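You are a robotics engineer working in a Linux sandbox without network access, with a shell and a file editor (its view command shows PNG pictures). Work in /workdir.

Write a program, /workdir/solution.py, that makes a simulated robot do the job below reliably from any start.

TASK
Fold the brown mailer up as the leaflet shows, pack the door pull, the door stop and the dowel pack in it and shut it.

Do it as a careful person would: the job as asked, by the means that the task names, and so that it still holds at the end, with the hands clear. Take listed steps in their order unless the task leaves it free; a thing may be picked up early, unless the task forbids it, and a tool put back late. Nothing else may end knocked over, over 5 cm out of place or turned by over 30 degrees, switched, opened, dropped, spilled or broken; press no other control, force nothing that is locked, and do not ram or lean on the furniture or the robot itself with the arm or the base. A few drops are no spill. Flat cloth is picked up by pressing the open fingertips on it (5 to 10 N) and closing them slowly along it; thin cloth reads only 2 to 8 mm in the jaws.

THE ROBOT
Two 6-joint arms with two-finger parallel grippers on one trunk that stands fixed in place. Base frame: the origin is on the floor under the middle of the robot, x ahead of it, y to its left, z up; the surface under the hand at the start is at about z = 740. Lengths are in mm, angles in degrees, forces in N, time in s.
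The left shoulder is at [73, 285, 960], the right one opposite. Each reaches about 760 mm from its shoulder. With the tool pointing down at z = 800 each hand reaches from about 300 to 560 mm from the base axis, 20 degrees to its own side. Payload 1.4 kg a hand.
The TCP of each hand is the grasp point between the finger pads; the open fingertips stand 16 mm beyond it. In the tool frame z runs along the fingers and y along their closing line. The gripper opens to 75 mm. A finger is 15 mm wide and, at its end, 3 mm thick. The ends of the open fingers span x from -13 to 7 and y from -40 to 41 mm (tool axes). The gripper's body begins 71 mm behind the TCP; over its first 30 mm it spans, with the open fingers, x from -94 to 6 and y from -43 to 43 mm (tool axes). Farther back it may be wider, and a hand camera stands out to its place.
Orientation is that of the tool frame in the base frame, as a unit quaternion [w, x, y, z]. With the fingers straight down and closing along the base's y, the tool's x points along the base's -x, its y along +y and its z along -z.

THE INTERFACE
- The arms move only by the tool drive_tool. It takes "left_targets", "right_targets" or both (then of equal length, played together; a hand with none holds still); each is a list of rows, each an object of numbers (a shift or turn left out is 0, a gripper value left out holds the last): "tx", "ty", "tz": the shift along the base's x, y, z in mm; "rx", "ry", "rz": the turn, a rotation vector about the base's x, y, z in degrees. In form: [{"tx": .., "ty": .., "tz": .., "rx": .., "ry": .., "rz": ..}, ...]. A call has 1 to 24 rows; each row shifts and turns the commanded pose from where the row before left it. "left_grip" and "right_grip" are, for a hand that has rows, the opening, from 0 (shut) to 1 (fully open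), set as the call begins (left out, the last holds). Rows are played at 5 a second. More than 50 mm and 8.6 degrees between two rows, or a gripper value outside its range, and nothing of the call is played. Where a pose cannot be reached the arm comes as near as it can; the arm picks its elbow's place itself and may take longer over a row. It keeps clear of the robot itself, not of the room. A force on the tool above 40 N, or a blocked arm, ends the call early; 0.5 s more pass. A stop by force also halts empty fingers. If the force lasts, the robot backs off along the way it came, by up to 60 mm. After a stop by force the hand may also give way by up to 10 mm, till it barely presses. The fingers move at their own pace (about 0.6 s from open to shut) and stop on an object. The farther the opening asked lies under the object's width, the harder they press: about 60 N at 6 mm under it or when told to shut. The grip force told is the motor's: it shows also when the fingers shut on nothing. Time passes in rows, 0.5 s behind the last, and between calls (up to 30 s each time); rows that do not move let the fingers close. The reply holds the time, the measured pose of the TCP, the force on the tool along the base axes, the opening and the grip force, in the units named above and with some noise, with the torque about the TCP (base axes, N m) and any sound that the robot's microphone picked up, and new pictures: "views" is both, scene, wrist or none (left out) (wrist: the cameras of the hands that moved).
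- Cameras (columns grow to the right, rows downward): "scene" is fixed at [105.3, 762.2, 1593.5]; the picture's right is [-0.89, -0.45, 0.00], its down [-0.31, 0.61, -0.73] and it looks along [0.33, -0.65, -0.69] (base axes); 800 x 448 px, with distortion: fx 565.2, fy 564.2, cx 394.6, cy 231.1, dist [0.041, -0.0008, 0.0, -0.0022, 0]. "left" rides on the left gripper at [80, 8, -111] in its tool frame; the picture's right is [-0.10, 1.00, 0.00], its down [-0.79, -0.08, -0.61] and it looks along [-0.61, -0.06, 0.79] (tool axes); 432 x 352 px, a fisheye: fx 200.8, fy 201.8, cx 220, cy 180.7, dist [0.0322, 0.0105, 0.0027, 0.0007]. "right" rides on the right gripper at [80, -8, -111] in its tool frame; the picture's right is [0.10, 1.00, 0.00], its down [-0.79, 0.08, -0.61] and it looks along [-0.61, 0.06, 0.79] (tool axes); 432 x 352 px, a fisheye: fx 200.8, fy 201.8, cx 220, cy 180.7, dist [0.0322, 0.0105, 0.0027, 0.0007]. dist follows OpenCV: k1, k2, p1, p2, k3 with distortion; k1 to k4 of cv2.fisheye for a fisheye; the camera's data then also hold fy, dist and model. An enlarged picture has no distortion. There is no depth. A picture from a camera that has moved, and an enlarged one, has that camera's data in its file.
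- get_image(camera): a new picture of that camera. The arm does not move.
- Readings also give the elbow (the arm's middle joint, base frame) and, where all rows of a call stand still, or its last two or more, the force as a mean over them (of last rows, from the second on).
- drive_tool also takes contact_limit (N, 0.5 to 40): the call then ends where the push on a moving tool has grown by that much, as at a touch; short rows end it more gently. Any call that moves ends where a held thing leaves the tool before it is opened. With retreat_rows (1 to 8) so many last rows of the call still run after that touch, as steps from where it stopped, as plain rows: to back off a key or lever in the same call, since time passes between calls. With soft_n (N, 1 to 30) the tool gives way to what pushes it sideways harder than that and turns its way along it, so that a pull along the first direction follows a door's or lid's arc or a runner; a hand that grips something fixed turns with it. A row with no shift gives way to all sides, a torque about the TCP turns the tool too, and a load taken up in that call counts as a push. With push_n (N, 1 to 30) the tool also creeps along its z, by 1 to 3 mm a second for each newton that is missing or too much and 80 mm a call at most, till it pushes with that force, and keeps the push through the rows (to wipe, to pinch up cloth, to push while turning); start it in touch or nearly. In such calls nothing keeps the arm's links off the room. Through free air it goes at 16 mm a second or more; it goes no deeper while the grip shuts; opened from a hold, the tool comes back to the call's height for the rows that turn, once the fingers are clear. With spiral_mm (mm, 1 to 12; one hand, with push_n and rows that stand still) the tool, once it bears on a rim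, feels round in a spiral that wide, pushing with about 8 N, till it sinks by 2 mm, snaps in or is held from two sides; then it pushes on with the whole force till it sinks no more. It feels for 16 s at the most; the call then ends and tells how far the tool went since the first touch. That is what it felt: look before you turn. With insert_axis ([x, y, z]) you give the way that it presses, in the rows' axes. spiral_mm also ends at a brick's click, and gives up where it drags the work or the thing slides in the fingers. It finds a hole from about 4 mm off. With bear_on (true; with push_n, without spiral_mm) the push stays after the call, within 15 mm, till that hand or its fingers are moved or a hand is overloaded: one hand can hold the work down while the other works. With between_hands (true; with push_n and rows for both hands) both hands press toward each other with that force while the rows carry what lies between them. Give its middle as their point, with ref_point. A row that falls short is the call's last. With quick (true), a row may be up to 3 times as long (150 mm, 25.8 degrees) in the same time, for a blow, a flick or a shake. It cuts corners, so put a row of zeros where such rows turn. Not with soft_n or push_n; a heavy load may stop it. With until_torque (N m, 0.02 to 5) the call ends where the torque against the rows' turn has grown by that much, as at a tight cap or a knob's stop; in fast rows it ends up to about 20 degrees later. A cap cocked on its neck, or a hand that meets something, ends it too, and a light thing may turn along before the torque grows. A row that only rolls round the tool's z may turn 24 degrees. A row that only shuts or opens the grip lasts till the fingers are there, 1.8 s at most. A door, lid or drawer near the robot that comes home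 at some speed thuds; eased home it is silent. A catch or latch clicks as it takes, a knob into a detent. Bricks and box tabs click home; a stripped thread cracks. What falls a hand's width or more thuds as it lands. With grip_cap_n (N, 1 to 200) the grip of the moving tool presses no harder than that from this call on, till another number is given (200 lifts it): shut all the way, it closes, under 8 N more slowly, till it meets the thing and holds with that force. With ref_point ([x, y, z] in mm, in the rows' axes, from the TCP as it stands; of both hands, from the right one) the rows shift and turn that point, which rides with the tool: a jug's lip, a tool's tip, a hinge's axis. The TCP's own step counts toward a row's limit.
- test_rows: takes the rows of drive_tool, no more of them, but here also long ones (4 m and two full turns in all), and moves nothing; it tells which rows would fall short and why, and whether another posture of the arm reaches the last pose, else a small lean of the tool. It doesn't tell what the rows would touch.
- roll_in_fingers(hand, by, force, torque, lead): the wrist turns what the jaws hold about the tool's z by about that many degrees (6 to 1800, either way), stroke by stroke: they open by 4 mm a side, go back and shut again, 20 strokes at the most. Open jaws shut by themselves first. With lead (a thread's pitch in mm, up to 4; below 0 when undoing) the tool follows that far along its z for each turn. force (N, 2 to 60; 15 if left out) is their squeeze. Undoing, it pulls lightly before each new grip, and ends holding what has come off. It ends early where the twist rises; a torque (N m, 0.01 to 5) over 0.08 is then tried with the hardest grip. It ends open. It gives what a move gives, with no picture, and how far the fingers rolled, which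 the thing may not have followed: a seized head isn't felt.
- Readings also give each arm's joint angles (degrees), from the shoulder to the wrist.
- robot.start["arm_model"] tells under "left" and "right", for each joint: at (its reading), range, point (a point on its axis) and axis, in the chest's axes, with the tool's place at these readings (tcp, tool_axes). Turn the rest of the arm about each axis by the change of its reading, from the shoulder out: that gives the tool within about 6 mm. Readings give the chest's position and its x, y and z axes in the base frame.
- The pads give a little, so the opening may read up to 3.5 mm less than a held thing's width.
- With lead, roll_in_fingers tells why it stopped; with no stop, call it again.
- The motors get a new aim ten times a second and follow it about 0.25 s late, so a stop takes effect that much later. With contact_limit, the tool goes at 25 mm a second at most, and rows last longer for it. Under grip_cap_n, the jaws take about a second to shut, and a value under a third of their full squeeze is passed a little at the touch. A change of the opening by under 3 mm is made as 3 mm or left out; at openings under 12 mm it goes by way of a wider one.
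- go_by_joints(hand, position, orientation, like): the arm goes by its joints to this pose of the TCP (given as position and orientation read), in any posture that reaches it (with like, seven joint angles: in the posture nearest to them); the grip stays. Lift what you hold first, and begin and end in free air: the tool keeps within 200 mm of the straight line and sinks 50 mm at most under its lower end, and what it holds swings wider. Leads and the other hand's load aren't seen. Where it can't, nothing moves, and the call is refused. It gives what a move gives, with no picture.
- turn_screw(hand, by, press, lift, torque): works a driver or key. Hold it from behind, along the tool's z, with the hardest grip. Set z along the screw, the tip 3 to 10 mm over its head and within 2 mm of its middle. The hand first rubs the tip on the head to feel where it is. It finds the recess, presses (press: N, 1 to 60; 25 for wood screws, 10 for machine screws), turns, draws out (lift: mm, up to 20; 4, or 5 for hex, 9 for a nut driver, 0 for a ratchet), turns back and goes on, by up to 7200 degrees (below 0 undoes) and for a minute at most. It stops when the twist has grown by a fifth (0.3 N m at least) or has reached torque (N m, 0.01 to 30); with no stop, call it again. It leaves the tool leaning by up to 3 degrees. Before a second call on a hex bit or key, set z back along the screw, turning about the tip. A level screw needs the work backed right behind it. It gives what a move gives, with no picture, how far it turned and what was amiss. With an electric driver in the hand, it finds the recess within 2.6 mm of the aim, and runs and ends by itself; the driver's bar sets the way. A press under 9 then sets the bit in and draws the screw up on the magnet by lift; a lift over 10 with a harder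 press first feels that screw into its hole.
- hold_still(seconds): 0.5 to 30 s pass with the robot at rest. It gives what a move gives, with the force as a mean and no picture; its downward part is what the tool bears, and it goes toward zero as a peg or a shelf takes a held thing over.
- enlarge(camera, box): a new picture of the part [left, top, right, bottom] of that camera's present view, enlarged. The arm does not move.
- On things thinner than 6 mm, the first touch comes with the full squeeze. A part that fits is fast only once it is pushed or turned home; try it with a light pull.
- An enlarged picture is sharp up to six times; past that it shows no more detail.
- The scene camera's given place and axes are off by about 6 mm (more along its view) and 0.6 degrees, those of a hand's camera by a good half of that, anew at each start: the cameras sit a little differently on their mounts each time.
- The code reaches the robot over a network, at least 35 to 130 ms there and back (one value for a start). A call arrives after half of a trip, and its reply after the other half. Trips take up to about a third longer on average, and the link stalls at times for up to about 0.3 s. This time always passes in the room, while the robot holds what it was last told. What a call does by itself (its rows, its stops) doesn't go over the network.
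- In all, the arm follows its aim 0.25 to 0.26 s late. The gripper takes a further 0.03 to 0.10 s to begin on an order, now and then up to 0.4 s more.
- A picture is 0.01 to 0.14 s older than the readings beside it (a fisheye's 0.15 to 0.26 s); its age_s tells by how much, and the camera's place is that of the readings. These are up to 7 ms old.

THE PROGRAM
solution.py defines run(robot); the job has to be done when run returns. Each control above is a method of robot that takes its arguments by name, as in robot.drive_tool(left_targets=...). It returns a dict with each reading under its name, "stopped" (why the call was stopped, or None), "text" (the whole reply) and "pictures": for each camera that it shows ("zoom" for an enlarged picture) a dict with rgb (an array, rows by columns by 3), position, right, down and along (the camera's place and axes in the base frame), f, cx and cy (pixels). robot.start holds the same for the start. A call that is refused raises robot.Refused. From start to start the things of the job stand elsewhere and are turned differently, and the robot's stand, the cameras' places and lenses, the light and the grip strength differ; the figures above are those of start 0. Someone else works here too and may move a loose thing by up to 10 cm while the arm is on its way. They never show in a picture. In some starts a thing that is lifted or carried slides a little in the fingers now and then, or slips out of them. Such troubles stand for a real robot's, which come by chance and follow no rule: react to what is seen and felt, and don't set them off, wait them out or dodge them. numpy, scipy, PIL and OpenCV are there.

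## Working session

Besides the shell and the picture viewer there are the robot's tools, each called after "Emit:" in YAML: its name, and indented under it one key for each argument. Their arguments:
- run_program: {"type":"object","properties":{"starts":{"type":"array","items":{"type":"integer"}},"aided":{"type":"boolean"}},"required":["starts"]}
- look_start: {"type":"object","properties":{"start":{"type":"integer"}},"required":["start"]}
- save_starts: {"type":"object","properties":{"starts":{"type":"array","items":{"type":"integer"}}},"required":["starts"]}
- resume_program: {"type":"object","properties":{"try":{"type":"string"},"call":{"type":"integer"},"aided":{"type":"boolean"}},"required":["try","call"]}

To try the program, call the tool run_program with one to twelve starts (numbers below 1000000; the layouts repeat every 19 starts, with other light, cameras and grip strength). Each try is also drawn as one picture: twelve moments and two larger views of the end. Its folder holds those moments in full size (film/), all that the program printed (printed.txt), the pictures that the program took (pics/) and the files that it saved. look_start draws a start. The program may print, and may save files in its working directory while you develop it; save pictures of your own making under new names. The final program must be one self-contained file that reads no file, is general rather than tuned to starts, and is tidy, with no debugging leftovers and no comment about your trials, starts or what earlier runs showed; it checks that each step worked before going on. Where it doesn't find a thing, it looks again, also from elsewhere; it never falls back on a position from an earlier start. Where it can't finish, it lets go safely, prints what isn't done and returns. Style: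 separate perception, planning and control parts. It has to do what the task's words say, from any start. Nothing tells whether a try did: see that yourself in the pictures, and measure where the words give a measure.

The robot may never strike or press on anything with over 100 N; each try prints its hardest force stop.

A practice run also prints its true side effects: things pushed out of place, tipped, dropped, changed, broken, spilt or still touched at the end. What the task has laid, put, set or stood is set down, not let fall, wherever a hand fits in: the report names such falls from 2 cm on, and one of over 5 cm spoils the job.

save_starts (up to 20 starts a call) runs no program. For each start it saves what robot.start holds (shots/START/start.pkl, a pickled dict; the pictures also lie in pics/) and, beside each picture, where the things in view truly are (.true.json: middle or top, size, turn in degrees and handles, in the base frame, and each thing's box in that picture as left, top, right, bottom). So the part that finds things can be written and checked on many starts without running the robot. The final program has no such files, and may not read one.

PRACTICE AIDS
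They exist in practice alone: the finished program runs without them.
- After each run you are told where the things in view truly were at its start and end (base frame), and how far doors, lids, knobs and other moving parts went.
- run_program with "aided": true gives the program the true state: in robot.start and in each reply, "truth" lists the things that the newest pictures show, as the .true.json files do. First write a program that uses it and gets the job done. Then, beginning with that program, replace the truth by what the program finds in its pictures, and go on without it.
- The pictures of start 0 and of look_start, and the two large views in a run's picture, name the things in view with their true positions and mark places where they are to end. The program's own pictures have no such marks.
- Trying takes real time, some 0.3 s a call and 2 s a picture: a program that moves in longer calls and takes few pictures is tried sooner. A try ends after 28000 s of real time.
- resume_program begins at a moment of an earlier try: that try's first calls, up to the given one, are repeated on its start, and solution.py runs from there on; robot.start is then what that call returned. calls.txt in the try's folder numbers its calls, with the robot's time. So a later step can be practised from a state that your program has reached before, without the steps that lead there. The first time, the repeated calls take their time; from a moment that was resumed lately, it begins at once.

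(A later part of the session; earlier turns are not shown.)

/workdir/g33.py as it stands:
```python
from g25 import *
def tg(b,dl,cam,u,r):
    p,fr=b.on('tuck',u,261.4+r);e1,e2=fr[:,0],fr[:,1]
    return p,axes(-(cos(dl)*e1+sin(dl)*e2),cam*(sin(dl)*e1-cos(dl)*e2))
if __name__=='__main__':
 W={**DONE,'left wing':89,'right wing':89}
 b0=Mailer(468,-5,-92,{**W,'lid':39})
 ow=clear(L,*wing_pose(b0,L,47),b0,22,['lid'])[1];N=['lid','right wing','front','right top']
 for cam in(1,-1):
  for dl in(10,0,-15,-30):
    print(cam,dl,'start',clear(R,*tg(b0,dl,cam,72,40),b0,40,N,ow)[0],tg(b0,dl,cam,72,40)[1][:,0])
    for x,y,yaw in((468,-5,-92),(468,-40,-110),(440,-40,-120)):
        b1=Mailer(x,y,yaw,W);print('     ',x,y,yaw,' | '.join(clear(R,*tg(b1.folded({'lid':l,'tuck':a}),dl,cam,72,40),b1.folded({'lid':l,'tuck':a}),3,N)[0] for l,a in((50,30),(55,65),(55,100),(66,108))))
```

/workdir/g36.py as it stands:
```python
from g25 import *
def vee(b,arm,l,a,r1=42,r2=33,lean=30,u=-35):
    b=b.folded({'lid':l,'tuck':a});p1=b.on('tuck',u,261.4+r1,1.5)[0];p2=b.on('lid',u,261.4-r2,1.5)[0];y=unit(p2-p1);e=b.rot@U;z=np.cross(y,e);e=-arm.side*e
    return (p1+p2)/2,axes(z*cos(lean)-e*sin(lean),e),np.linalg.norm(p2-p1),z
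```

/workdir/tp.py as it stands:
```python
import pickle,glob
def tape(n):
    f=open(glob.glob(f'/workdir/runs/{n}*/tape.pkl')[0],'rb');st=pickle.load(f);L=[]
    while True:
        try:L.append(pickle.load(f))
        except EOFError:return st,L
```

```bash
cd /workdir; ls runs | tail -5; ls runs/080*/ ; cat y3.py | head -20; cat d.sh; sed -n 40,60p y2.py
```

```text
076_start13
077_start13
078_start13
079_start13
080_start13
calls.txt
dbg.txt
film
film.png
pics
printed.txt
solution.py
tape.pkl
def upright(H,arm):
    name=arm.name+' back ear';b=H.box;w0,e0=b.folds['back'],b.folds[name]
    def pose(f):
        p,fr=b.folded({'back':w0+f*(88-w0),name:e0+min(1,2*f)*(88-e0)}).on(name,-arm.side*148,64+44);n=fr[:,2];dip=np.interp(w0+f*(88-w0),[57,91],[66,48])
        d=b.rot@slope(90,dip);d=unit(d-n*(d@n));x=np.cross(n,d)
        return p,axes(d,x*np.sign(x@b.rot@(-V*sin(dip)-UP*cos(dip)))),(b.rot@V*-1-5*UP)*min(1,2*f)
    arm.use();arm.open(28);p,r,_=pose(0);H.travel(arm,p-50*r[:,2],r);arm.line(p,speed=60);H.go(still=1)
    arm.open(0);H.go(still=5,grip_cap_n=10)
    for f in np.linspace(0,1,8)[1:]:arm.line(*pose(f))
    H.go(still=2);H.show(arm);H.look(arm.name,take=False);arm.line(force=NO_FORCE,rows=3);H.go();arm.open(28);H.go(still=2);p,r=arm.planned();arm.line(p-60*r[:,2]);H.go();H.expect(back=85);H.look(arm.name)
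def rtool(b,arm,dip,skew=20):return b.rot@mirror(arm,axes((-U*cos(dip)-UP*sin(dip))*cos(skew)+V*sin(skew),-V))
def roll(H,R,v=-15):
    b=H.box;R.use();R.open(0);H.travel(R,at(H,R,285,v,30),rtool(b,R,30));H.go(grip_cap_n=200)
    for u,z,dip,gap,look in[(238,7,30,None,0),(205,55,30,None,0),(191,79,30,55,0),(149,102,30,None,0),(135,106,30,44,0),(122,104,30,None,0),(104,103,35,None,1),(90,95,50,None,0),(80,84,70,None,0),(76,66,85,None,0),(78,50,90,None,1)]:
        if gap is not None:
            H.go();R.open(gap);H.go(still=3);R.use(way(H,R,UP-U),gap)
        R.line(at(H,R,u,v,z),rtool(b,R,dip),speed=50,spin=25)
        if look:H.go(still=2);H.show(R);H.look(R.name,take=False)
    for gap,z in((30,40),(9,30)):
        R.use(way(H,R,U),gap);R.open(gap*(gap>10));R.line(at(H,R,111,v,z),rows=3);H.go(still=5,grip_cap_n=200);H.show(R);H.look(R.name,take=False)
cat $(ls -d runs/* | tail -1)/dbg.txt | cut -c1-${1:-200} | head -${2:-60}
def part2(robot):
    H=part1(robot);L,R=H.arms
    H.rest(R);grasp_wall(H,L);carry(H,L,Mailer(420,0,-90));release_wall(H,L);H.look('left')
    for a in(L,R):
        pinch(H,a,(-a.side*259.7,0),-a.side*U,-V,53,skew=25);H.expect(**{a.name+' inner':25});H.look(a.name)
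        if a is L:H.rest(L)
    for a in(L,R):
        o=H.other(a);grasp_wall(H,o,87);carry(H,o,spot(a,440,20,-88));H.look(a.name)
        ear(H,a,'front');carry(H,o,spot(a,425,0,-106));H.look(a.name);ear(H,a,'back');carry(H,o,spot(a,425,0,-90));H.look(a.name)
        if a is L:release_wall(H,R);H.travel(R,at(H,R,250,-40,130),H.box.rot@hand(170,60,45));H.go();H.look('right')
    return H
def run(robot):part2(robot)
```

```bash
cd /workdir && python3 - <<'E'
from tp import tape
st,L=tape('080')
for i,(n,k,r) in enumerate(L[266:],267):
    if isinstance(r,dict) and r.get('pictures'): print(i,n,list(r['pictures']),r['t'])
for t in st['truth']: print(t)
E
```

```text
Traceback (most recent call last):
  File "<stdin>", line 4, in <module>
KeyError: 't'
```

```bash
cd /workdir && python3 - <<'E'
from tp import tape
st,L=tape('080')
for i,(n,k,r) in enumerate(L[266:],267):
    if isinstance(r,dict) and r.get('pictures'): print(i,n,list(r['pictures']))
for t in st['truth']: print(str(t)[:260])
E
cat runs/080*/dbg.txt | cut -c1-200; ls runs/080*/film; cat g37.py g38.py | head -80
```

```text
267 get_image ['left']
268 get_image ['right']
274 get_image ['right']
276 get_image ['right']
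278 get_image ['right']
280 get_image ['right']
282 get_image ['right']
284 get_image ['right']
287 get_image ['right']
290 get_image ['right']
292 get_image ['left']
294 get_image ['right']
{'name': 'brown mailer', 'centre': [391.0, -43.0, 741.0], 'size': [216.0, 128.0, 3.0], 'yaw': -131.0, 'tilt': 0, 'foot_top_z': [740.0, 743.0]}
{'name': 'door pull', 'centre': [493.0, 400.0, 748.0], 'size': [130.0, 34.0, 16.0], 'yaw': -93.0, 'tilt': 0, 'foot_top_z': [740.0, 756.0]}
{'name': 'brown mailer inside', 'top': [394.0, -46.0, 743.0], 'size': [172.0, 101.0], 'yaw': -131.0}
{'name': 'door stop', 'centre': [296.0, -409.0, 748.0], 'size': [110.0, 30.0, 17.0], 'yaw': -58.0, 'tilt': 0, 'foot_top_z': [740.0, 757.0]}
{'name': 'dowel pack', 'centre': [652.0, -384.0, 748.0], 'size': [80.0, 45.0, 16.0], 'yaw': -60.0, 'tilt': 0, 'foot_top_z': [740.0, 756.0]}
{'name': 'brown mailer front wall', 'centre': [315.0, 23.0, 741.0], 'moves': 'turns', 'axis': [0.66, 0.75, 0.0], 'pivot': [342.0, -1.0, 741.0], 'now': 0.0, 'shut_open': [90.0, 0.0]}
{'name': 'brown mailer right front ear', 'centre': [228.0, -78.0, 741.0], 'handles': [[215.0, -98.0, 741.0]], 'moves': 'turns', 'axis': [-0.75, 0.66, 0.0], 'pivot': [245.0, -55.0, 741.0], 'now': -0.0, 'shut_open': [90.0, 0.0]}
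{'name': 'brown mailer right wall top', 'centre': [268.0, -182.0, 741.0], 'moves': 'turns', 'axis': [-0.75, 0.66, 0.0], 'pivot': [271.0, -179.0, 741.0], 'now': 0.0, 'shut_open': [90.0, 0.0]}
{'name': 'brown mailer right outer wall', 'centre': [295.0, -152.0, 741.0], 'moves': 'turns', 'axis': [-0.75, 0.66, 0.0], 'pivot': [319.0, -124.0, 741.0], 'now': 0.0, 'shut_open': [90.0, 0.0]}
{'name': 'brown mailer right inner wall', 'centre': [242.0, -211.0, 741.0], 'handles': [[224.0, -232.0, 741.0]], 'moves': 'turns', 'axis': [-0.75, 0.66, 0.0], 'pivot': [266.0, -184.0, 741.0], 'now': 0.0, 'shut_open': [90.0, 0.0]}
{'name': 'brown mailer left front ear', 'centre': [405.0, 123.0, 741.0], 'handles': [[423.0, 138.0, 741.0]], 'moves': 'turns', 'axis': [0.75, -0.66, 0.0], 'pivot': [384.0, 103.0, 741.0], 'now': -0.0, 'shut_open': [90.0, 0.0]}
{'name': 'brown mailer right back ear', 'centre': [377.0, -209.0, 741.0], 'handles': [[358.0, -224.0, 741.0]], 'moves': 'turns', 'axis': [-0.75, 0.66, 0.0], 'pivot': [397.0, -189.0, 741.0], 'now': 0.0, 'shut_open': [90.0, 0.0]}
{'name': 'brown mailer left outer wall', 'centre': [486.0, 66.0, 741.0], 'moves': 'turns', 'axis': [0.75, -0.66, 0.0], 'pivot': [462.0, 38.0, 741.0], 'now': 0.0, 'shut_open': [90.0, 0.0]}
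{'name': 'brown mailer back wall', 'centre': [466.0, -109.0, 741.0], 'moves': 'turns', 'axis': [-0.66, -0.75, 0.0], 'pivot': [439.0, -85.0, 741.0], 'now': -0.0, 'shut_open': [90.0, 0.0]}
{'name': 'brown mailer right lid wing', 'centre': [458.0, -268.0, 741.0], 'handles': [[449.0, -298.0, 741.0]], 'moves': 'turns', 'axis': [-0.75, 0.66, 0.0], 'pivot': [475.0, -246.0, 741.0], 'now': 0.0, 'shut_open': [90.0, 0.0]}
{'name': 'brown mailer left wall top', 'centre': [513.0, 96.0, 741.0], 'moves': 'turns', 'axis': [0.75, -0.66, 0.0], 'pivot': [510.0, 93.0, 741.0], 'now': 0.0, 'shut_open': [90.0, 0.0]}
--- live after call 267
[267]  TRUTH 439 -24 z741 yaw -93.5 tilt 0 back=89 front=90 Lbe=90 Lfe=90 Linner=89 Louter=90 Ltop=90 Rtop=91
[268]  TRUTH 439 -24 z741 yaw -93.5 tilt 0 back=89 front=90 Linner=89 Louter=90 Ltop=90 Rinner=89 Router=90 Rtop=91
[273] gripped l tip [-142.9   65.8  154.4] err [ 0.1  0.6 -5.1] [-0.1  0.5 -0. ] F [-0.4  3.9 -0.2] gap 2.4
[273] gripped r tip [141.7  64.5 154.5] err [-1.3 -0.6 -5. ] [-0.2 -0.1  0.2] F [ 0.8 -0.4  2. ] gap 2.5
[274]  TRUTH 438 -24 z742 yaw -93.5 tilt 0 back=89 front=90 Linner=89 Louter=90 Ltop=90 Rinner=89 Router=90 Rtop=91
[275] (np.float64(96.0), 0) l tip [-93.7  17.8 154.7] err [-1.4 -2.4 -5.3] [-0.4  0.5 -0.5] F [-3.7 -2.9 -0.1] gap 2.4
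[275] (np.float64(96.0), 0) r tip [ 93.4  19.7 155.5] err [ 1.1 -0.6 -4.5] [-0.1 -0.4  0.4] F [ 2.9 -1.8 -0.6] gap 2.5
[276]  TRUTH 437 -25 z742 yaw -92.5 tilt 0 Linner=89 Louter=90 Ltop=90 Lwing=94 Rfe=90 Rinner=89 Router=90 Rtop=91 Rwing=96
[277] (96, np.float64(39.0)) l tip [-95.6 -23.9 107.5] err [-3.3 -0.3 -5.4] [-0.4  0.9  0.5] F [ 0.6 -0.5  3.1] gap 2.4
[277] (96, np.float64(39.0)) r tip [ 94.1 -23.2 111.1] err [ 1.8  0.4 -1.8] [ 0.4  0.2 -0.6] F [-1.4  0.   2. ] gap 2.5
[278]  TRUTH 442 -23 z742 yaw -92.5 tilt 0 front=90 Louter=90 Ltop=90 Lwing=94 lid=38 Rfe=90 Rinner=89 Router=90 Rtop=91 Rwing=97
[279] peak l tip [-99.2 -24.  108.3] err [-2.1  0.4 -2.9] [-0.3  0.9  0.3] F [-0.9 -2.1  3.2] gap 2.4
[279] peak r tip [ 97.9 -22.1 114.3] err [0.8 2.4 3.1] [ 0.8  0.3 -0.8] F [ 1.8 -1.9  1.8] gap 2.5
[280]  TRUTH 531 79 z744 yaw -84.5 tilt 1 front=90 Louter=90 Ltop=90 Lwing=88 lid=38 Rfe=90 Rinner=89 Router=90 Rtop=91 Rwing=92
[282]  TRUTH 531 79 z743 yaw -84.5 tilt 1 front=90 Louter=90 Ltop=90 Lwing=88 lid=38 Rfe=90 Rinner=89 Router=90 Rtop=91 Rwing=88
[284]  TRUTH 531 80 z744 yaw -84.5 tilt 2 front=90 Linner=89 Louter=90 Ltop=90 Lwing=88 lid=38 Rfe=90 Router=90 Rtop=91 Rwing=88
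[286] at tuck r tip [ 56.7 -38.  208.5] err [-0.3 -0.6 -2.2] [-0.4 -0.1  0.2] F [-0.9  0.2  1.6] gap 34.5
[287]  TRUTH 532 80 z744 yaw -84.5 tilt 2 back=91 front=90 Linner=89 Louter=90 Ltop=90 Lwing=88 lid=38 Rinner=89 Router=90 Rtop=91 Rwing=88
[288] gripped r tip [ 55.8 -38.  206.3] err [-1.2 -0.6 -4.5] [-0.8 -0.3  0.9] F [ 0.3 -0.9  3.1] gap 2.4
[290]  TRUTH 525 81 z741 yaw -83.5 tilt 0 back=91 front=90 Linner=89 Louter=90 Ltop=90 Lwing=88 lid=35 Rinner=89 Router=90 Rtop=91 Rwing=88
[292]  TRUTH 525 81 z741 yaw -83.5 tilt 0 front=90 Lfe=90 Linner=89 Louter=90 Ltop=90 Lwing=88 lid=35 Rinner=89 Router=90 Rtop=91 Rwing=88
[293] folded r tip [ 55.1 -57.6 158.1] err [ -1.9  -1.2 -12.7] [-2.1 -1.6 -0.1] F [ 2.1 -0.9  1.5] gap 2.4
[294]  TRUTH 678 98 z803 yaw -83.5 tilt 65 front=90 Lfe=90 Linner=89 Louter=90 Ltop=90 Lwing=82 lid=21 Rinner=89 Router=90 Rtop=91 Rwing=82 tuck=4
   IK miss travel left 183.5 [721.5 151.5 956.4] [ -0.3  88.1  13.3 -11.3   2.   62.4]
00_611s.png
01_611s.png
02_611s.png
03_643s.png
04_643s.png
05_643s.png
06_643s.png
07_643s.png
08_643s.png
09_669s.png
10_669s.png
11_669s.png
from g33 import *
from g36 import vee
W={**DONE,'left wing':89,'right wing':89}
def ev(a,p,r,b,gap,o=None):
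    a.gap=gap;q,e=a.posture(p,r);P,s=a.spheres(q);sh=(np.hypot(np.maximum(P[:,0]-162,0),np.maximum(P[:,2]-852,0))-s).min()
    m=min(margin(a,q)-e/2,sh-10)
    if o is not None:m=min(m,((np.linalg.norm(P[:,None]-o[0],axis=-1)-o[1]).min(1)-s).min()-28)
    return m,(P,s)
def f(X,v=False):
    x,y,yaw,dl,ur,lean,ul=X;b0=Mailer(x,y,yaw,{**W,'lid':38});S=[]
    p,r=wing_pose(b0,L,47);m,ow=ev(L,p,r,b0,22);S+=[m,ev(L,p-27*r[:,2],r,b0,22)[0]+3]
    p,r=wing_pose(b0,R,47);S+=[ev(R,p-27*r[:,2],r,b0,22)[0]+3]
    S.append(ev(R,*tg(b0,dl,1,ur,44),b0,34,ow)[0])
    b=b0.folded({'tuck':56});p,r=tg(b,dl,1,ur,46);m,o=ev(R,p,r,b,20);S+=[m,ev(R,p-26*r[:,2],r,b,20)[0]+3]
    S.append(ev(L,*vee(b0,L,38,56,52,27,lean,ul)[:2],b,75,o)[0]);S.append(ev(L,*vee(b0,L,65,114,52,27,lean,ul)[:2],b,45)[0])
    if v:print(np.round(X),np.round(S))
    return min(S)+.05*np.mean(S)
f([468,-5,-92,77,38,40,-45],True)
for s,X in search(f,[440,-60,-110,65,20,25,-60],[540,90,-70,100,70,45,-25],60,240):f(X,True)
import numpy as np
from scipy.optimize import linprog
c=lambda a:np.cos(np.radians(a));s=lambda a:np.sin(np.radians(a))
def el(p):return np.interp(p,[0,17.5,33.5,61,143],[0,16,24,34,69])
def cr(a,b):return a[0]*b[1]-a[1]*b[0]
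def need(l,a,r1,r2,W,band=11,peak=None):
    # x forward, z up, origin lid hinge
    Mt=3.3*(el(a)+band);Mhi=3.4*(el(l)+band)+50;Mlo=3.4*el(l)-50
    e=np.array([s(l),c(l)]);t=np.array([s(l+a),c(l+a)]);ne=np.array([-c(l),s(l)]);nt=np.array([-c(l+a),s(l+a)]);A=124.4*e
    P=[A+r1*t,A-r2*e];cols=[(P[0],-nt),(P[0],-t),(P[1],-ne),(P[1],e)]
    for mu in np.arange(0,2.01,.05):
        ml=[-cr(p,f) for p,f in cols];fx=np.array([f[0] for p,f in cols]);fz=np.array([f[1] for p,f in cols])
        tip=np.array([-cr(p-[129,-74],f) for p,f in cols]);bk=np.array([cr(p-[-1,-74],f) for p,f in cols])
        Aub=[[-mu,1,0,0],[-mu,-1,0,0],[0,0,-mu,1],[0,0,-mu,-1],ml,-np.array(ml),fx+.55*fz,-fx+.55*fz,tip,bk]
        r=linprog([0,0,1,0],Aub,[0,0,0,0,Mhi,-Mlo,.55*W,.55*W,W*64,W*64],[[r1,0,0,0]],[Mt],[(0,None),(None,None),(0,None),(None,None)])
        if r.status==0:return mu
    return 9
for W in(.8,1.55):
  for r1,r2 in((45,35),(58,25),(40,45)):
    print(W,r1,r2)
    for l in(32,40,50,60):print('  l',l,' '.join(f'{a}:{need(l,a,r1,r2,W):.2f}' for a in(30,45,60,75,90,105,120)))
```

```bash
cd /workdir
cat g33.py g25.py g23.py opt2.py check.py | cut -c1-260; grep -n "def search" -A14 opt*.py g*.py | head -40
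```

```text
from g25 import *
def tg(b,dl,cam,u,r):
    p,fr=b.on('tuck',u,261.4+r);e1,e2=fr[:,0],fr[:,1]
    return p,axes(-(cos(dl)*e1+sin(dl)*e2),cam*(sin(dl)*e1-cos(dl)*e2))
if __name__=='__main__':
 W={**DONE,'left wing':89,'right wing':89}
 b0=Mailer(468,-5,-92,{**W,'lid':39})
 ow=clear(L,*wing_pose(b0,L,47),b0,22,['lid'])[1];N=['lid','right wing','front','right top']
 for cam in(1,-1):
  for dl in(10,0,-15,-30):
    print(cam,dl,'start',clear(R,*tg(b0,dl,cam,72,40),b0,40,N,ow)[0],tg(b0,dl,cam,72,40)[1][:,0])
    for x,y,yaw in((468,-5,-92),(468,-40,-110),(440,-40,-120)):
        b1=Mailer(x,y,yaw,W);print('     ',x,y,yaw,' | '.join(clear(R,*tg(b1.folded({'lid':l,'tuck':a}),dl,cam,72,40),b1.folded({'lid':l,'tuck':a}),3,N)[0] for l,a in((50,30),(55,65),(55,100),(66,108))))
from g23 import *
def tuck_grip(b,a,dl,cam,u=74,r=47):
    s=-a.side;p,fr=b.on('tuck',s*u,261.4+r);e1,e2=s*fr[:,0],fr[:,1]
    return p,axes(-(cos(dl)*e1+sin(dl)*e2),cam*(sin(dl)*e1-cos(dl)*e2))
def clear(a,p,r,b,gap,names,o=None):
    a.gap=gap;q,e=a.posture(p,r);P,s=a.spheres(q);F=b.frames();d={n:(pdist(P,F,n)-s-1.5).min() for n in names}
    d['table']=(P[:,2]-s).min()-TABLE;d['shelf']=(np.hypot(np.maximum(P[:,0]-162,0),np.maximum(P[:,2]-852,0))-s).min();n=min(d,key=d.get)
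    return f"{n} {d[n]:.0f} m{margin(a,q):.0f} e{e:.0f}"+('' if o is None else f" a{((np.linalg.norm(P[:,None]-o[0],axis=-1)-o[1]).min(1)-s).min():.0f}"),(P,s)
if __name__=='__main__':
  b0=Mailer(440,0,-90,{**DONE,'left wing':89,'right wing':89,'lid':39})
  ow=clear(L,*wing_pose(b0,L,47),b0,3,['lid'])[1]
  b1=b0.folded({'lid':50,'tuck':70});rot=np.diag([-1,1,1])@hand(122,54,-59)@np.diag([1,-1,1]);of=clear(L,b1.on('tuck',-30,303,3)[0],b1.rot@rot,b1,0,['lid'])[1]
  for cam in(1,-1):
   for dl in(30,45,60):
    print(cam,dl,' | '.join(clear(R,*tuck_grip(b,R,dl,cam),b,g,['lid','right wing','front','right top'],o)[0] for b,g,o in((b0,30,ow),(b0.folded({'lid':50,'tuck':35}),3,None),(b1,25,of),(b0.folded({'lid':50,'tuck':85}),3,None))))
from opt2 import *
R,L=ARM['right'],ARM['left']
DONE={'front':90,'back':89,**{f'{s} {n}':90 for s in('left','right') for n in('front ear','back ear','outer','top','inner')}}
def wing_pose(b,a,phi,u=143,v=222,cam=-1):
    s=-a.side;p,fr=b.on(a.name+' wing',s*u,v);e1,e2=s*fr[:,0],fr[:,1]
    return p,axes(-(cos(phi)*e1+sin(phi)*e2),cam*(-sin(phi)*e1+cos(phi)*e2))
if __name__=='__main__':
 for x in(410,440,470):
  for phi in(35,45,55):
    out=[];q={}
    for w,l in((0,0),(45,0),(96,0),(96,25),(96,38)):
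        b=Mailer(x,0,-90,{**DONE,'lid':l,'left wing':w,'right wing':w});S={}
        for a in(R,L):
            p,r=wing_pose(b,a,phi);a.gap=3 if w else 30;q[a],e=a.posture(p,r);S[a]=a.spheres(q[a])
        F=b.frames();P,s=S[R];d={n:(pdist(P,F,n)-s-1.5)[np.linalg.norm(P-wing_pose(b,R,phi)[0],axis=1)>0].min() for n in('lid','tuck','front','right top')}
        d['arm']=((np.linalg.norm(P[:,None]-S[L][0],axis=-1)-S[L][1]).min(1)-s).min();d['table']=(P[:,2]-s).min()-TABLE;d['shelf']=(np.hypot(np.maximum(P[:,0]-162,0),np.maximum(P[:,2]-852,0))-s).min();n=min(d,key=d.get)
        out.append(f"{n} {d[n]:.0f} a{d['arm']:.0f} m{margin(R,q[R]):.0f} e{e:.0f}")
    print(x,phi,' | '.join(out))
"dev: hand-key optimiser with exact panel distances"
from opt import *
EDG={n:(p['outline'],np.roll(p['outline'],-1,0)-p['outline']) for n,p in PANELS.items()}
def pdist(P,fr,name):
    R,t=fr[name];L=(P-t)@R;a,d=EDG[name];X=L[:,None,:2]-a
    D=np.linalg.norm(X-np.clip((X*d).sum(-1)/(d*d).sum(-1),0,1)[...,None]*d,axis=-1).min(1)
    return np.hypot(np.where(inside(a,L[:,:2]),0,D),L[:,2])
def slack(a,q,F,gap,why=False):
    "F: dict(T=tree,fr=frames,names=exact panels,o=other spheres)"
    a.gap=gap;P,r=a.spheres(q);p,R=a.pose(q);h=np.linalg.norm(P-p,axis=1);k=h>14;P,r,h=P[k],r[k],h[k];need=np.minimum(.2*h,15)
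    D={'things':F['T'].query(P)[0]-r-1.5-need,'table':P[:,2]-TABLE-r-.6*need,'shelf':np.hypot(np.maximum(P[:,0]-162,0),np.maximum(P[:,2]-852,0))-r-15}
    for n in F['names']:D[n]=pdist(P,F['fr'],n)-r-1.5-need+(np.clip(38-h,0,20) if n==F['names'][0] and 'n' in F else 0)
    if F.get('o') is not None:D['arm']=(np.linalg.norm(P[:,None]-F['o'][0],axis=-1)-F['o'][1]).min(1)-r-35
    n=min(D,key=lambda n:D[n].min())
    return (D[n].min(),n,round(h[D[n].argmin()])) if why else D[n].min()
def frame(at,p,b,names,o=None,skip=()):
    return dict(at=at,p=p,rot=b.rot,fr=b.frames(),names=names,T=tree(b,list(names)+list(skip)),o=o)
def score2(a,frames,keys,gap=0,cap=10,verbose=False):
    S=[]
    for FF in frames:
        q=None
        for F in FF:
            R=F['rot']@blend(keys,F['at']);q,e=a.posture(F['p'],R) if q is None else a.chain.solve(F['p']-R@a.point,R,q,steps=12)
            c=slack(a,q,F,gap,True);S.append(min(c[0],margin(a,q)-10-e,cap,60*(R[:,2]@F['n']+.15) if 'n' in F else 99))
            if verbose:print('  ',round(F['at']),q,'slack',round(c[0]),*c[1:],'miss',round(e,1),'marg',round(margin(a,q)))
    S=np.array(S);K=np.array(keys)[:,1:]
    return S.min()+.5*S.mean()-.01*np.abs(np.diff(K,axis=0)).sum()
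def tune2(a,frames,keys,gap=0,n=200,step=16,seed=0,cap=10):
    g=np.random.default_rng(seed);K=np.array(keys,float);s=score2(a,frames,K,gap,cap)
    for i in range(n):
        N=K.copy();d=g.normal(size=(len(K),3))*step*(.15**(i/n))*[1,.6,1.5]
        N[:,1:]+=d*(g.random((len(K),1))<.5) if i%3 else d[0]
        t=score2(a,frames,N,gap,cap)
        if t>s:s,K=t,N
    return round(s,1),np.round(K).astype(int).tolist()
def wall_holder(b,s=1,u=55,lean=25):
    a=ARM['left' if s>0 else 'right'];p,fr=b.on('front',-s*u,-112);r=axes(fr[:,1]*cos(lean)+s*fr[:,0]*sin(lean),-s*fr[:,0]);a.gap=3;pt=a.point;a.point=np.array([0,0,16.]);q,e=a.posture(p,r);a.point=pt
    return a.spheres(q)
"dev only: clearance checker and renderer"
from core import *
import pickle
np.set_printoptions(precision=1,suppress=True,linewidth=200)
_m=pickle.load(open('/workdir/shots/17/start.pkl','rb'))['arm_model']
CH={h:Chain(_m[h]) for h in _m}
def xmin(h): return np.interp(h,[0,20,40,55,68,72],[-6,-20,-38,-58,-90,-94])
def thick(h): return np.interp(h,[0,25,65,72],[2.5,7,22,22])
def hand_points(gap):
    P={}
    for s,nm in((1,'f+'),(-1,'f-')):
        pts=[]
        for h in np.r_[0:73:4]:
            for x in np.linspace(xmin(h),6.5,max(2,int((6.5-xmin(h))/8)+1)):
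                for y in(gap/2,gap/2+thick(h)):pts.append((x,s*y,16-h,0))
        pts=np.array(pts);P['tip'+nm[1]]=pts[pts[:,2]>3];P[nm]=pts[pts[:,2]<=3]
    w=max(41,gap/2+22)
    P['plate']=np.array([(x,y,16-h,0) for x in np.linspace(-94,6,11) for y in np.linspace(-w,w,11) for h in(72,80,88)]+[(x,y,16-h,0) for x in np.linspace(-94,6,11) for y in np.linspace(-43,43,9) for h in(100,112)])
    P['motor']=np.array([(-44,0,16-h,30) for h in range(115,185,12)])
    P['cam']=np.array([(90,0,-122,22),(80,0,-111,16)]+[(x,0,-128+(x-90)*.0,8) for x in range(-10,80,10)])
    return P
_hp={}
def robot_points(h,q,gap):
    p,R,pts,ax=CH[h].links(q);g=round(gap)
    if g not in _hp:_hp[g]=hand_points(g)
    P={k:np.c_[v[:,:3]@R.T+p,v[:,3]] for k,v in _hp[g].items()}
    cap=lambda a,b,r:np.c_[np.linspace(a,b,max(2,int(np.linalg.norm(b-a)/15))),np.full(max(2,int(np.linalg.norm(b-a)/15)),r)]
    P['upper']=cap(pts[1],pts[2],40);P['fore']=cap(pts[2],pts[3],36);P['J4']=np.r_[cap(pts[3]-ax[3]*12,pts[3]+ax[3]*12,38),cap(pts[3],pts[4],26)]
    P['J5']=cap(pts[4],pts[4]-ax[4]*38,42)
    return P
def poly_dist(poly,X):
    a=poly;b=np.roll(poly,-1,0);d=b-a
    t=np.clip(((X[:,None]-a)*d).sum(-1)/(d*d).sum(-1),0,1)
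    D=np.linalg.norm(X[:,None]-(a+t[...,None]*d),axis=-1).min(1)
    return np.where(inside(poly,X),0,D)
def panel_clear(P,fr,name):
    R,t=fr[name];L=(P[:,:3]-t)@R;d2=poly_dist(PANELS[name]['outline'],L[:,:2])
    d=(np.hypot(d2,L[:,2])-P[:,3]).min()-1.5
    ins=d2==0
    if ins.any() and L[ins,2].min()<0<L[ins,2].max() and d<5: d=min(d,-min(-L[ins,2].min(),L[ins,2].max()))
    return d
def clearances(state,box,limit=15):
    "state {hand:(q,gap)}"
    out={};PP={h:robot_points(h,*s) for h,s in state.items()};fr=box.frames() if box else {}
    for h,P in PP.items():
        for k,X in P.items():
            out[h[0],k,'table']=(X[:,2]-X[:,3]).min()-TABLE
            if k!='upper': out[h[0],k,'shelf']=(np.hypot(np.maximum(X[:,0]-162,0),np.maximum(X[:,2]-852,0))-X[:,3]).min()
            if k in('upper',):continue
            for n in fr:
                R,t=fr[n];c=R@np.r_[PANELS[n]['outline'].mean(0),0]+t
                if np.linalg.norm(X[:,:3]-c,axis=1).min()<190: out[h[0],k,n]=panel_clear(X,fr,n)
    if len(PP)==2:
        for k,A in PP['left'].items():
            for k2,B in PP['right'].items():
                A2=A[::max(1,len(A)//40)];B2=B[::max(1,len(B)//40)]
                out['LR',k,k2]=(np.linalg.norm(A2[:,None,:3]-B2[None,:,:3],axis=-1)-A2[:,None,3]-B2[None,:,3]).min()-25
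    return {k:v for k,v in out.items() if v<limit}
def ik(h,p,R,tip=(0,0,16),q=None):
    c=CH[h];tcp=p-R@np.array(tip,float)
    if q is None:
        best=None
        for roll in(0,-80,80):
            q0=np.array([heading(tcp-c.points[0]),50,60,40,90,roll]);r=c.solve(tcp,R,q0)
            if best is None or r[1]<best[1]:best=r
            if best[1]<.1:break
        return best
    return c.solve(tcp,R,q)
def margin(h,q):
    r=CH[h].range;m=np.minimum(q-r[:,0],r[:,1]-q);m[2]=min(m[2],165-q[2]);return m.min(),int(m.argmin())+1
def render(state,box,az=200,el=35,scale=.8,size=(440,360),c=(400,0,830)):
    f=-np.array([cos(el)*cos(az),cos(el)*sin(az),sin(el)]);r=unit(np.cross(f,UP));d=np.cross(f,r)
    im=np.full((size[1],size[0],3),245,np.uint8);pr=lambda X:(np.c_[(X-c)@r,(X-c)@d]*scale+np.array(size)/2)
    zb=np.full(im.shape[:2],1e9);Y,Xg=np.mgrid[:size[1],:size[0]]
    for x in range(200,801,100):cv2.line(im,*[tuple(a) for a in pr(np.array([[x,-500,740],[x,500,740.]])).astype(int)],(215,215,215))
    for y in range(-500,501,100):cv2.line(im,*[tuple(a) for a in pr(np.array([[200,y,740],[800,y,740.]])).astype(int)],(215,215,215))
    for n,(R,t) in (box.frames() if box else {}).items():
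        X=np.c_[PANELS[n]['outline'],np.zeros(len(PANELS[n]['outline']))]@R.T+t;m=np.zeros(im.shape[:2],np.uint8);uv=pr(X).round().astype(np.int32)
        cv2.fillPoly(m,[uv],1);cv2.polylines(m,[uv],True,2);nn=R[:,2]
        if abs(nn@f)<.02:continue
        z=((t-c)@nn-((Xg-size[0]/2)*(r@nn)+(Y-size[1]/2)*(d@nn))/scale)/(f@nn);k=(m>0)&(z<zb);zb[k]=z[k]
        im[k]=np.array([120,180,225])*(.6+.4*abs(nn@unit([.3,.5,1])));im[k&(m==2)]=(30,50,80)
    for h,s in state.items():
        for k,P in robot_points(h,*s).items():
            col=np.array({'cam':(0,160,0),'J5':(0,0,200),'plate':(90,90,90)}.get(k,(200,80,0) if k[0] in'ft' and k!='fore' else (150,150,150)))
            for (u,v),z,rad in zip(pr(P[:,:3]),(P[:,:3]-c)@f,P[:,3]):
                rr=max(rad,2.5)*scale;a,b,e,g=max(0,int(v-rr)),max(0,int(v+rr+1)),max(0,int(u-rr)),max(0,int(u+rr+1))
                dd=rr*rr-(Xg[a:b,e:g]-u)**2-(Y[a:b,e:g]-v)**2;zz=z-np.sqrt(np.maximum(dd,0))/scale;m=(dd>0)&(zz<zb[a:b,e:g])
                zb[a:b,e:g][m]=zz[m];im[a:b,e:g][m]=(col*(.5+.5*np.sqrt(dd[m]/rr/rr))[:,None])
    return im
def evaluate(h,frames,other=None,limit=8,show=None,quiet=False,skip=lambda k:False):
    "frames: list of (p,R,tip,gap,box); returns worst things"
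    q=None;worst={};mm=(999,0,0);miss=0;ims=[];qs=[]
    for i,(p,R,tip,gap,box) in enumerate(frames):
        q,e=ik(h,p,R,tip,q);miss=max(miss,e);qs.append(q);mm=min(mm,(*margin(h,q),i));st={h:(q,gap),**(other or {})}
        for k,v in clearances(st,box,limit).items():
            if not k[1].startswith('tip') and not skip(k) and v<worst.get(k,(99,))[0]:worst[k]=(v,i)
        if show and i in show: ims+=[render(st,box,az,el) for az,el in((0,89),(-60,25))]
    if not quiet:
        print(f'miss {miss:.1f} margin {mm[0]:.0f} J{mm[1]}@{mm[2]}',' | '.join(f"{'/'.join(k)} {v:.0f}@{i}" for k,(v,i) in sorted(worst.items(),key=lambda x:x[1])[:7]))
    if ims:
        from mont import mont
        mont(ims[::2]+ims[1::2],len(ims)//2,'/workdir/tmp/m.png')
    return miss,mm[0],min([v for v,i in worst.values()]+[limit]),qs
opt.py:18:def search(f,lo,hi,n=250,m=350,seed=0):
opt.py-19-    g=np.random.default_rng(seed);lo,hi=np.array(lo,float),np.array(hi,float);X=[g.uniform(lo,hi) for _ in range(n)];S=sorted([(f(x),tuple(x)) for x in X])[::-1][:3];out=[]
opt.py-20-    for s,x in S:
opt.py-21-        x=np.array(x)
opt.py-22-        for i in range(m//3):
opt.py-23-            y=np.clip(x+g.normal(size=len(x))*(hi-lo)*.12*.98**i,lo,hi);t=f(y)
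opt.py-24-            if t>s:s,x=t,y
opt.py-25-        out.append((round(s,1),x))
opt.py-26-    return sorted(out,key=lambda o:-o[0])
opt.py-27-def blend(keys,at):
opt.py-28-    return Slerp([k[0] for k in keys],Rotation.from_matrix([hand(*k[1:]) for k in keys]))(np.clip(at,keys[0][0],keys[-1][0])).as_matrix()
opt.py-29-def held(h,box,spot,o,gap=0):
opt.py-30-    a=ARM[h];a.gap=gap;q,e=a.posture(box.point(spot),box.rot@hand(*o))
opt.py-31-    if e>1:print('holder miss',e)
opt.py-32-    return a.spheres(q)
```

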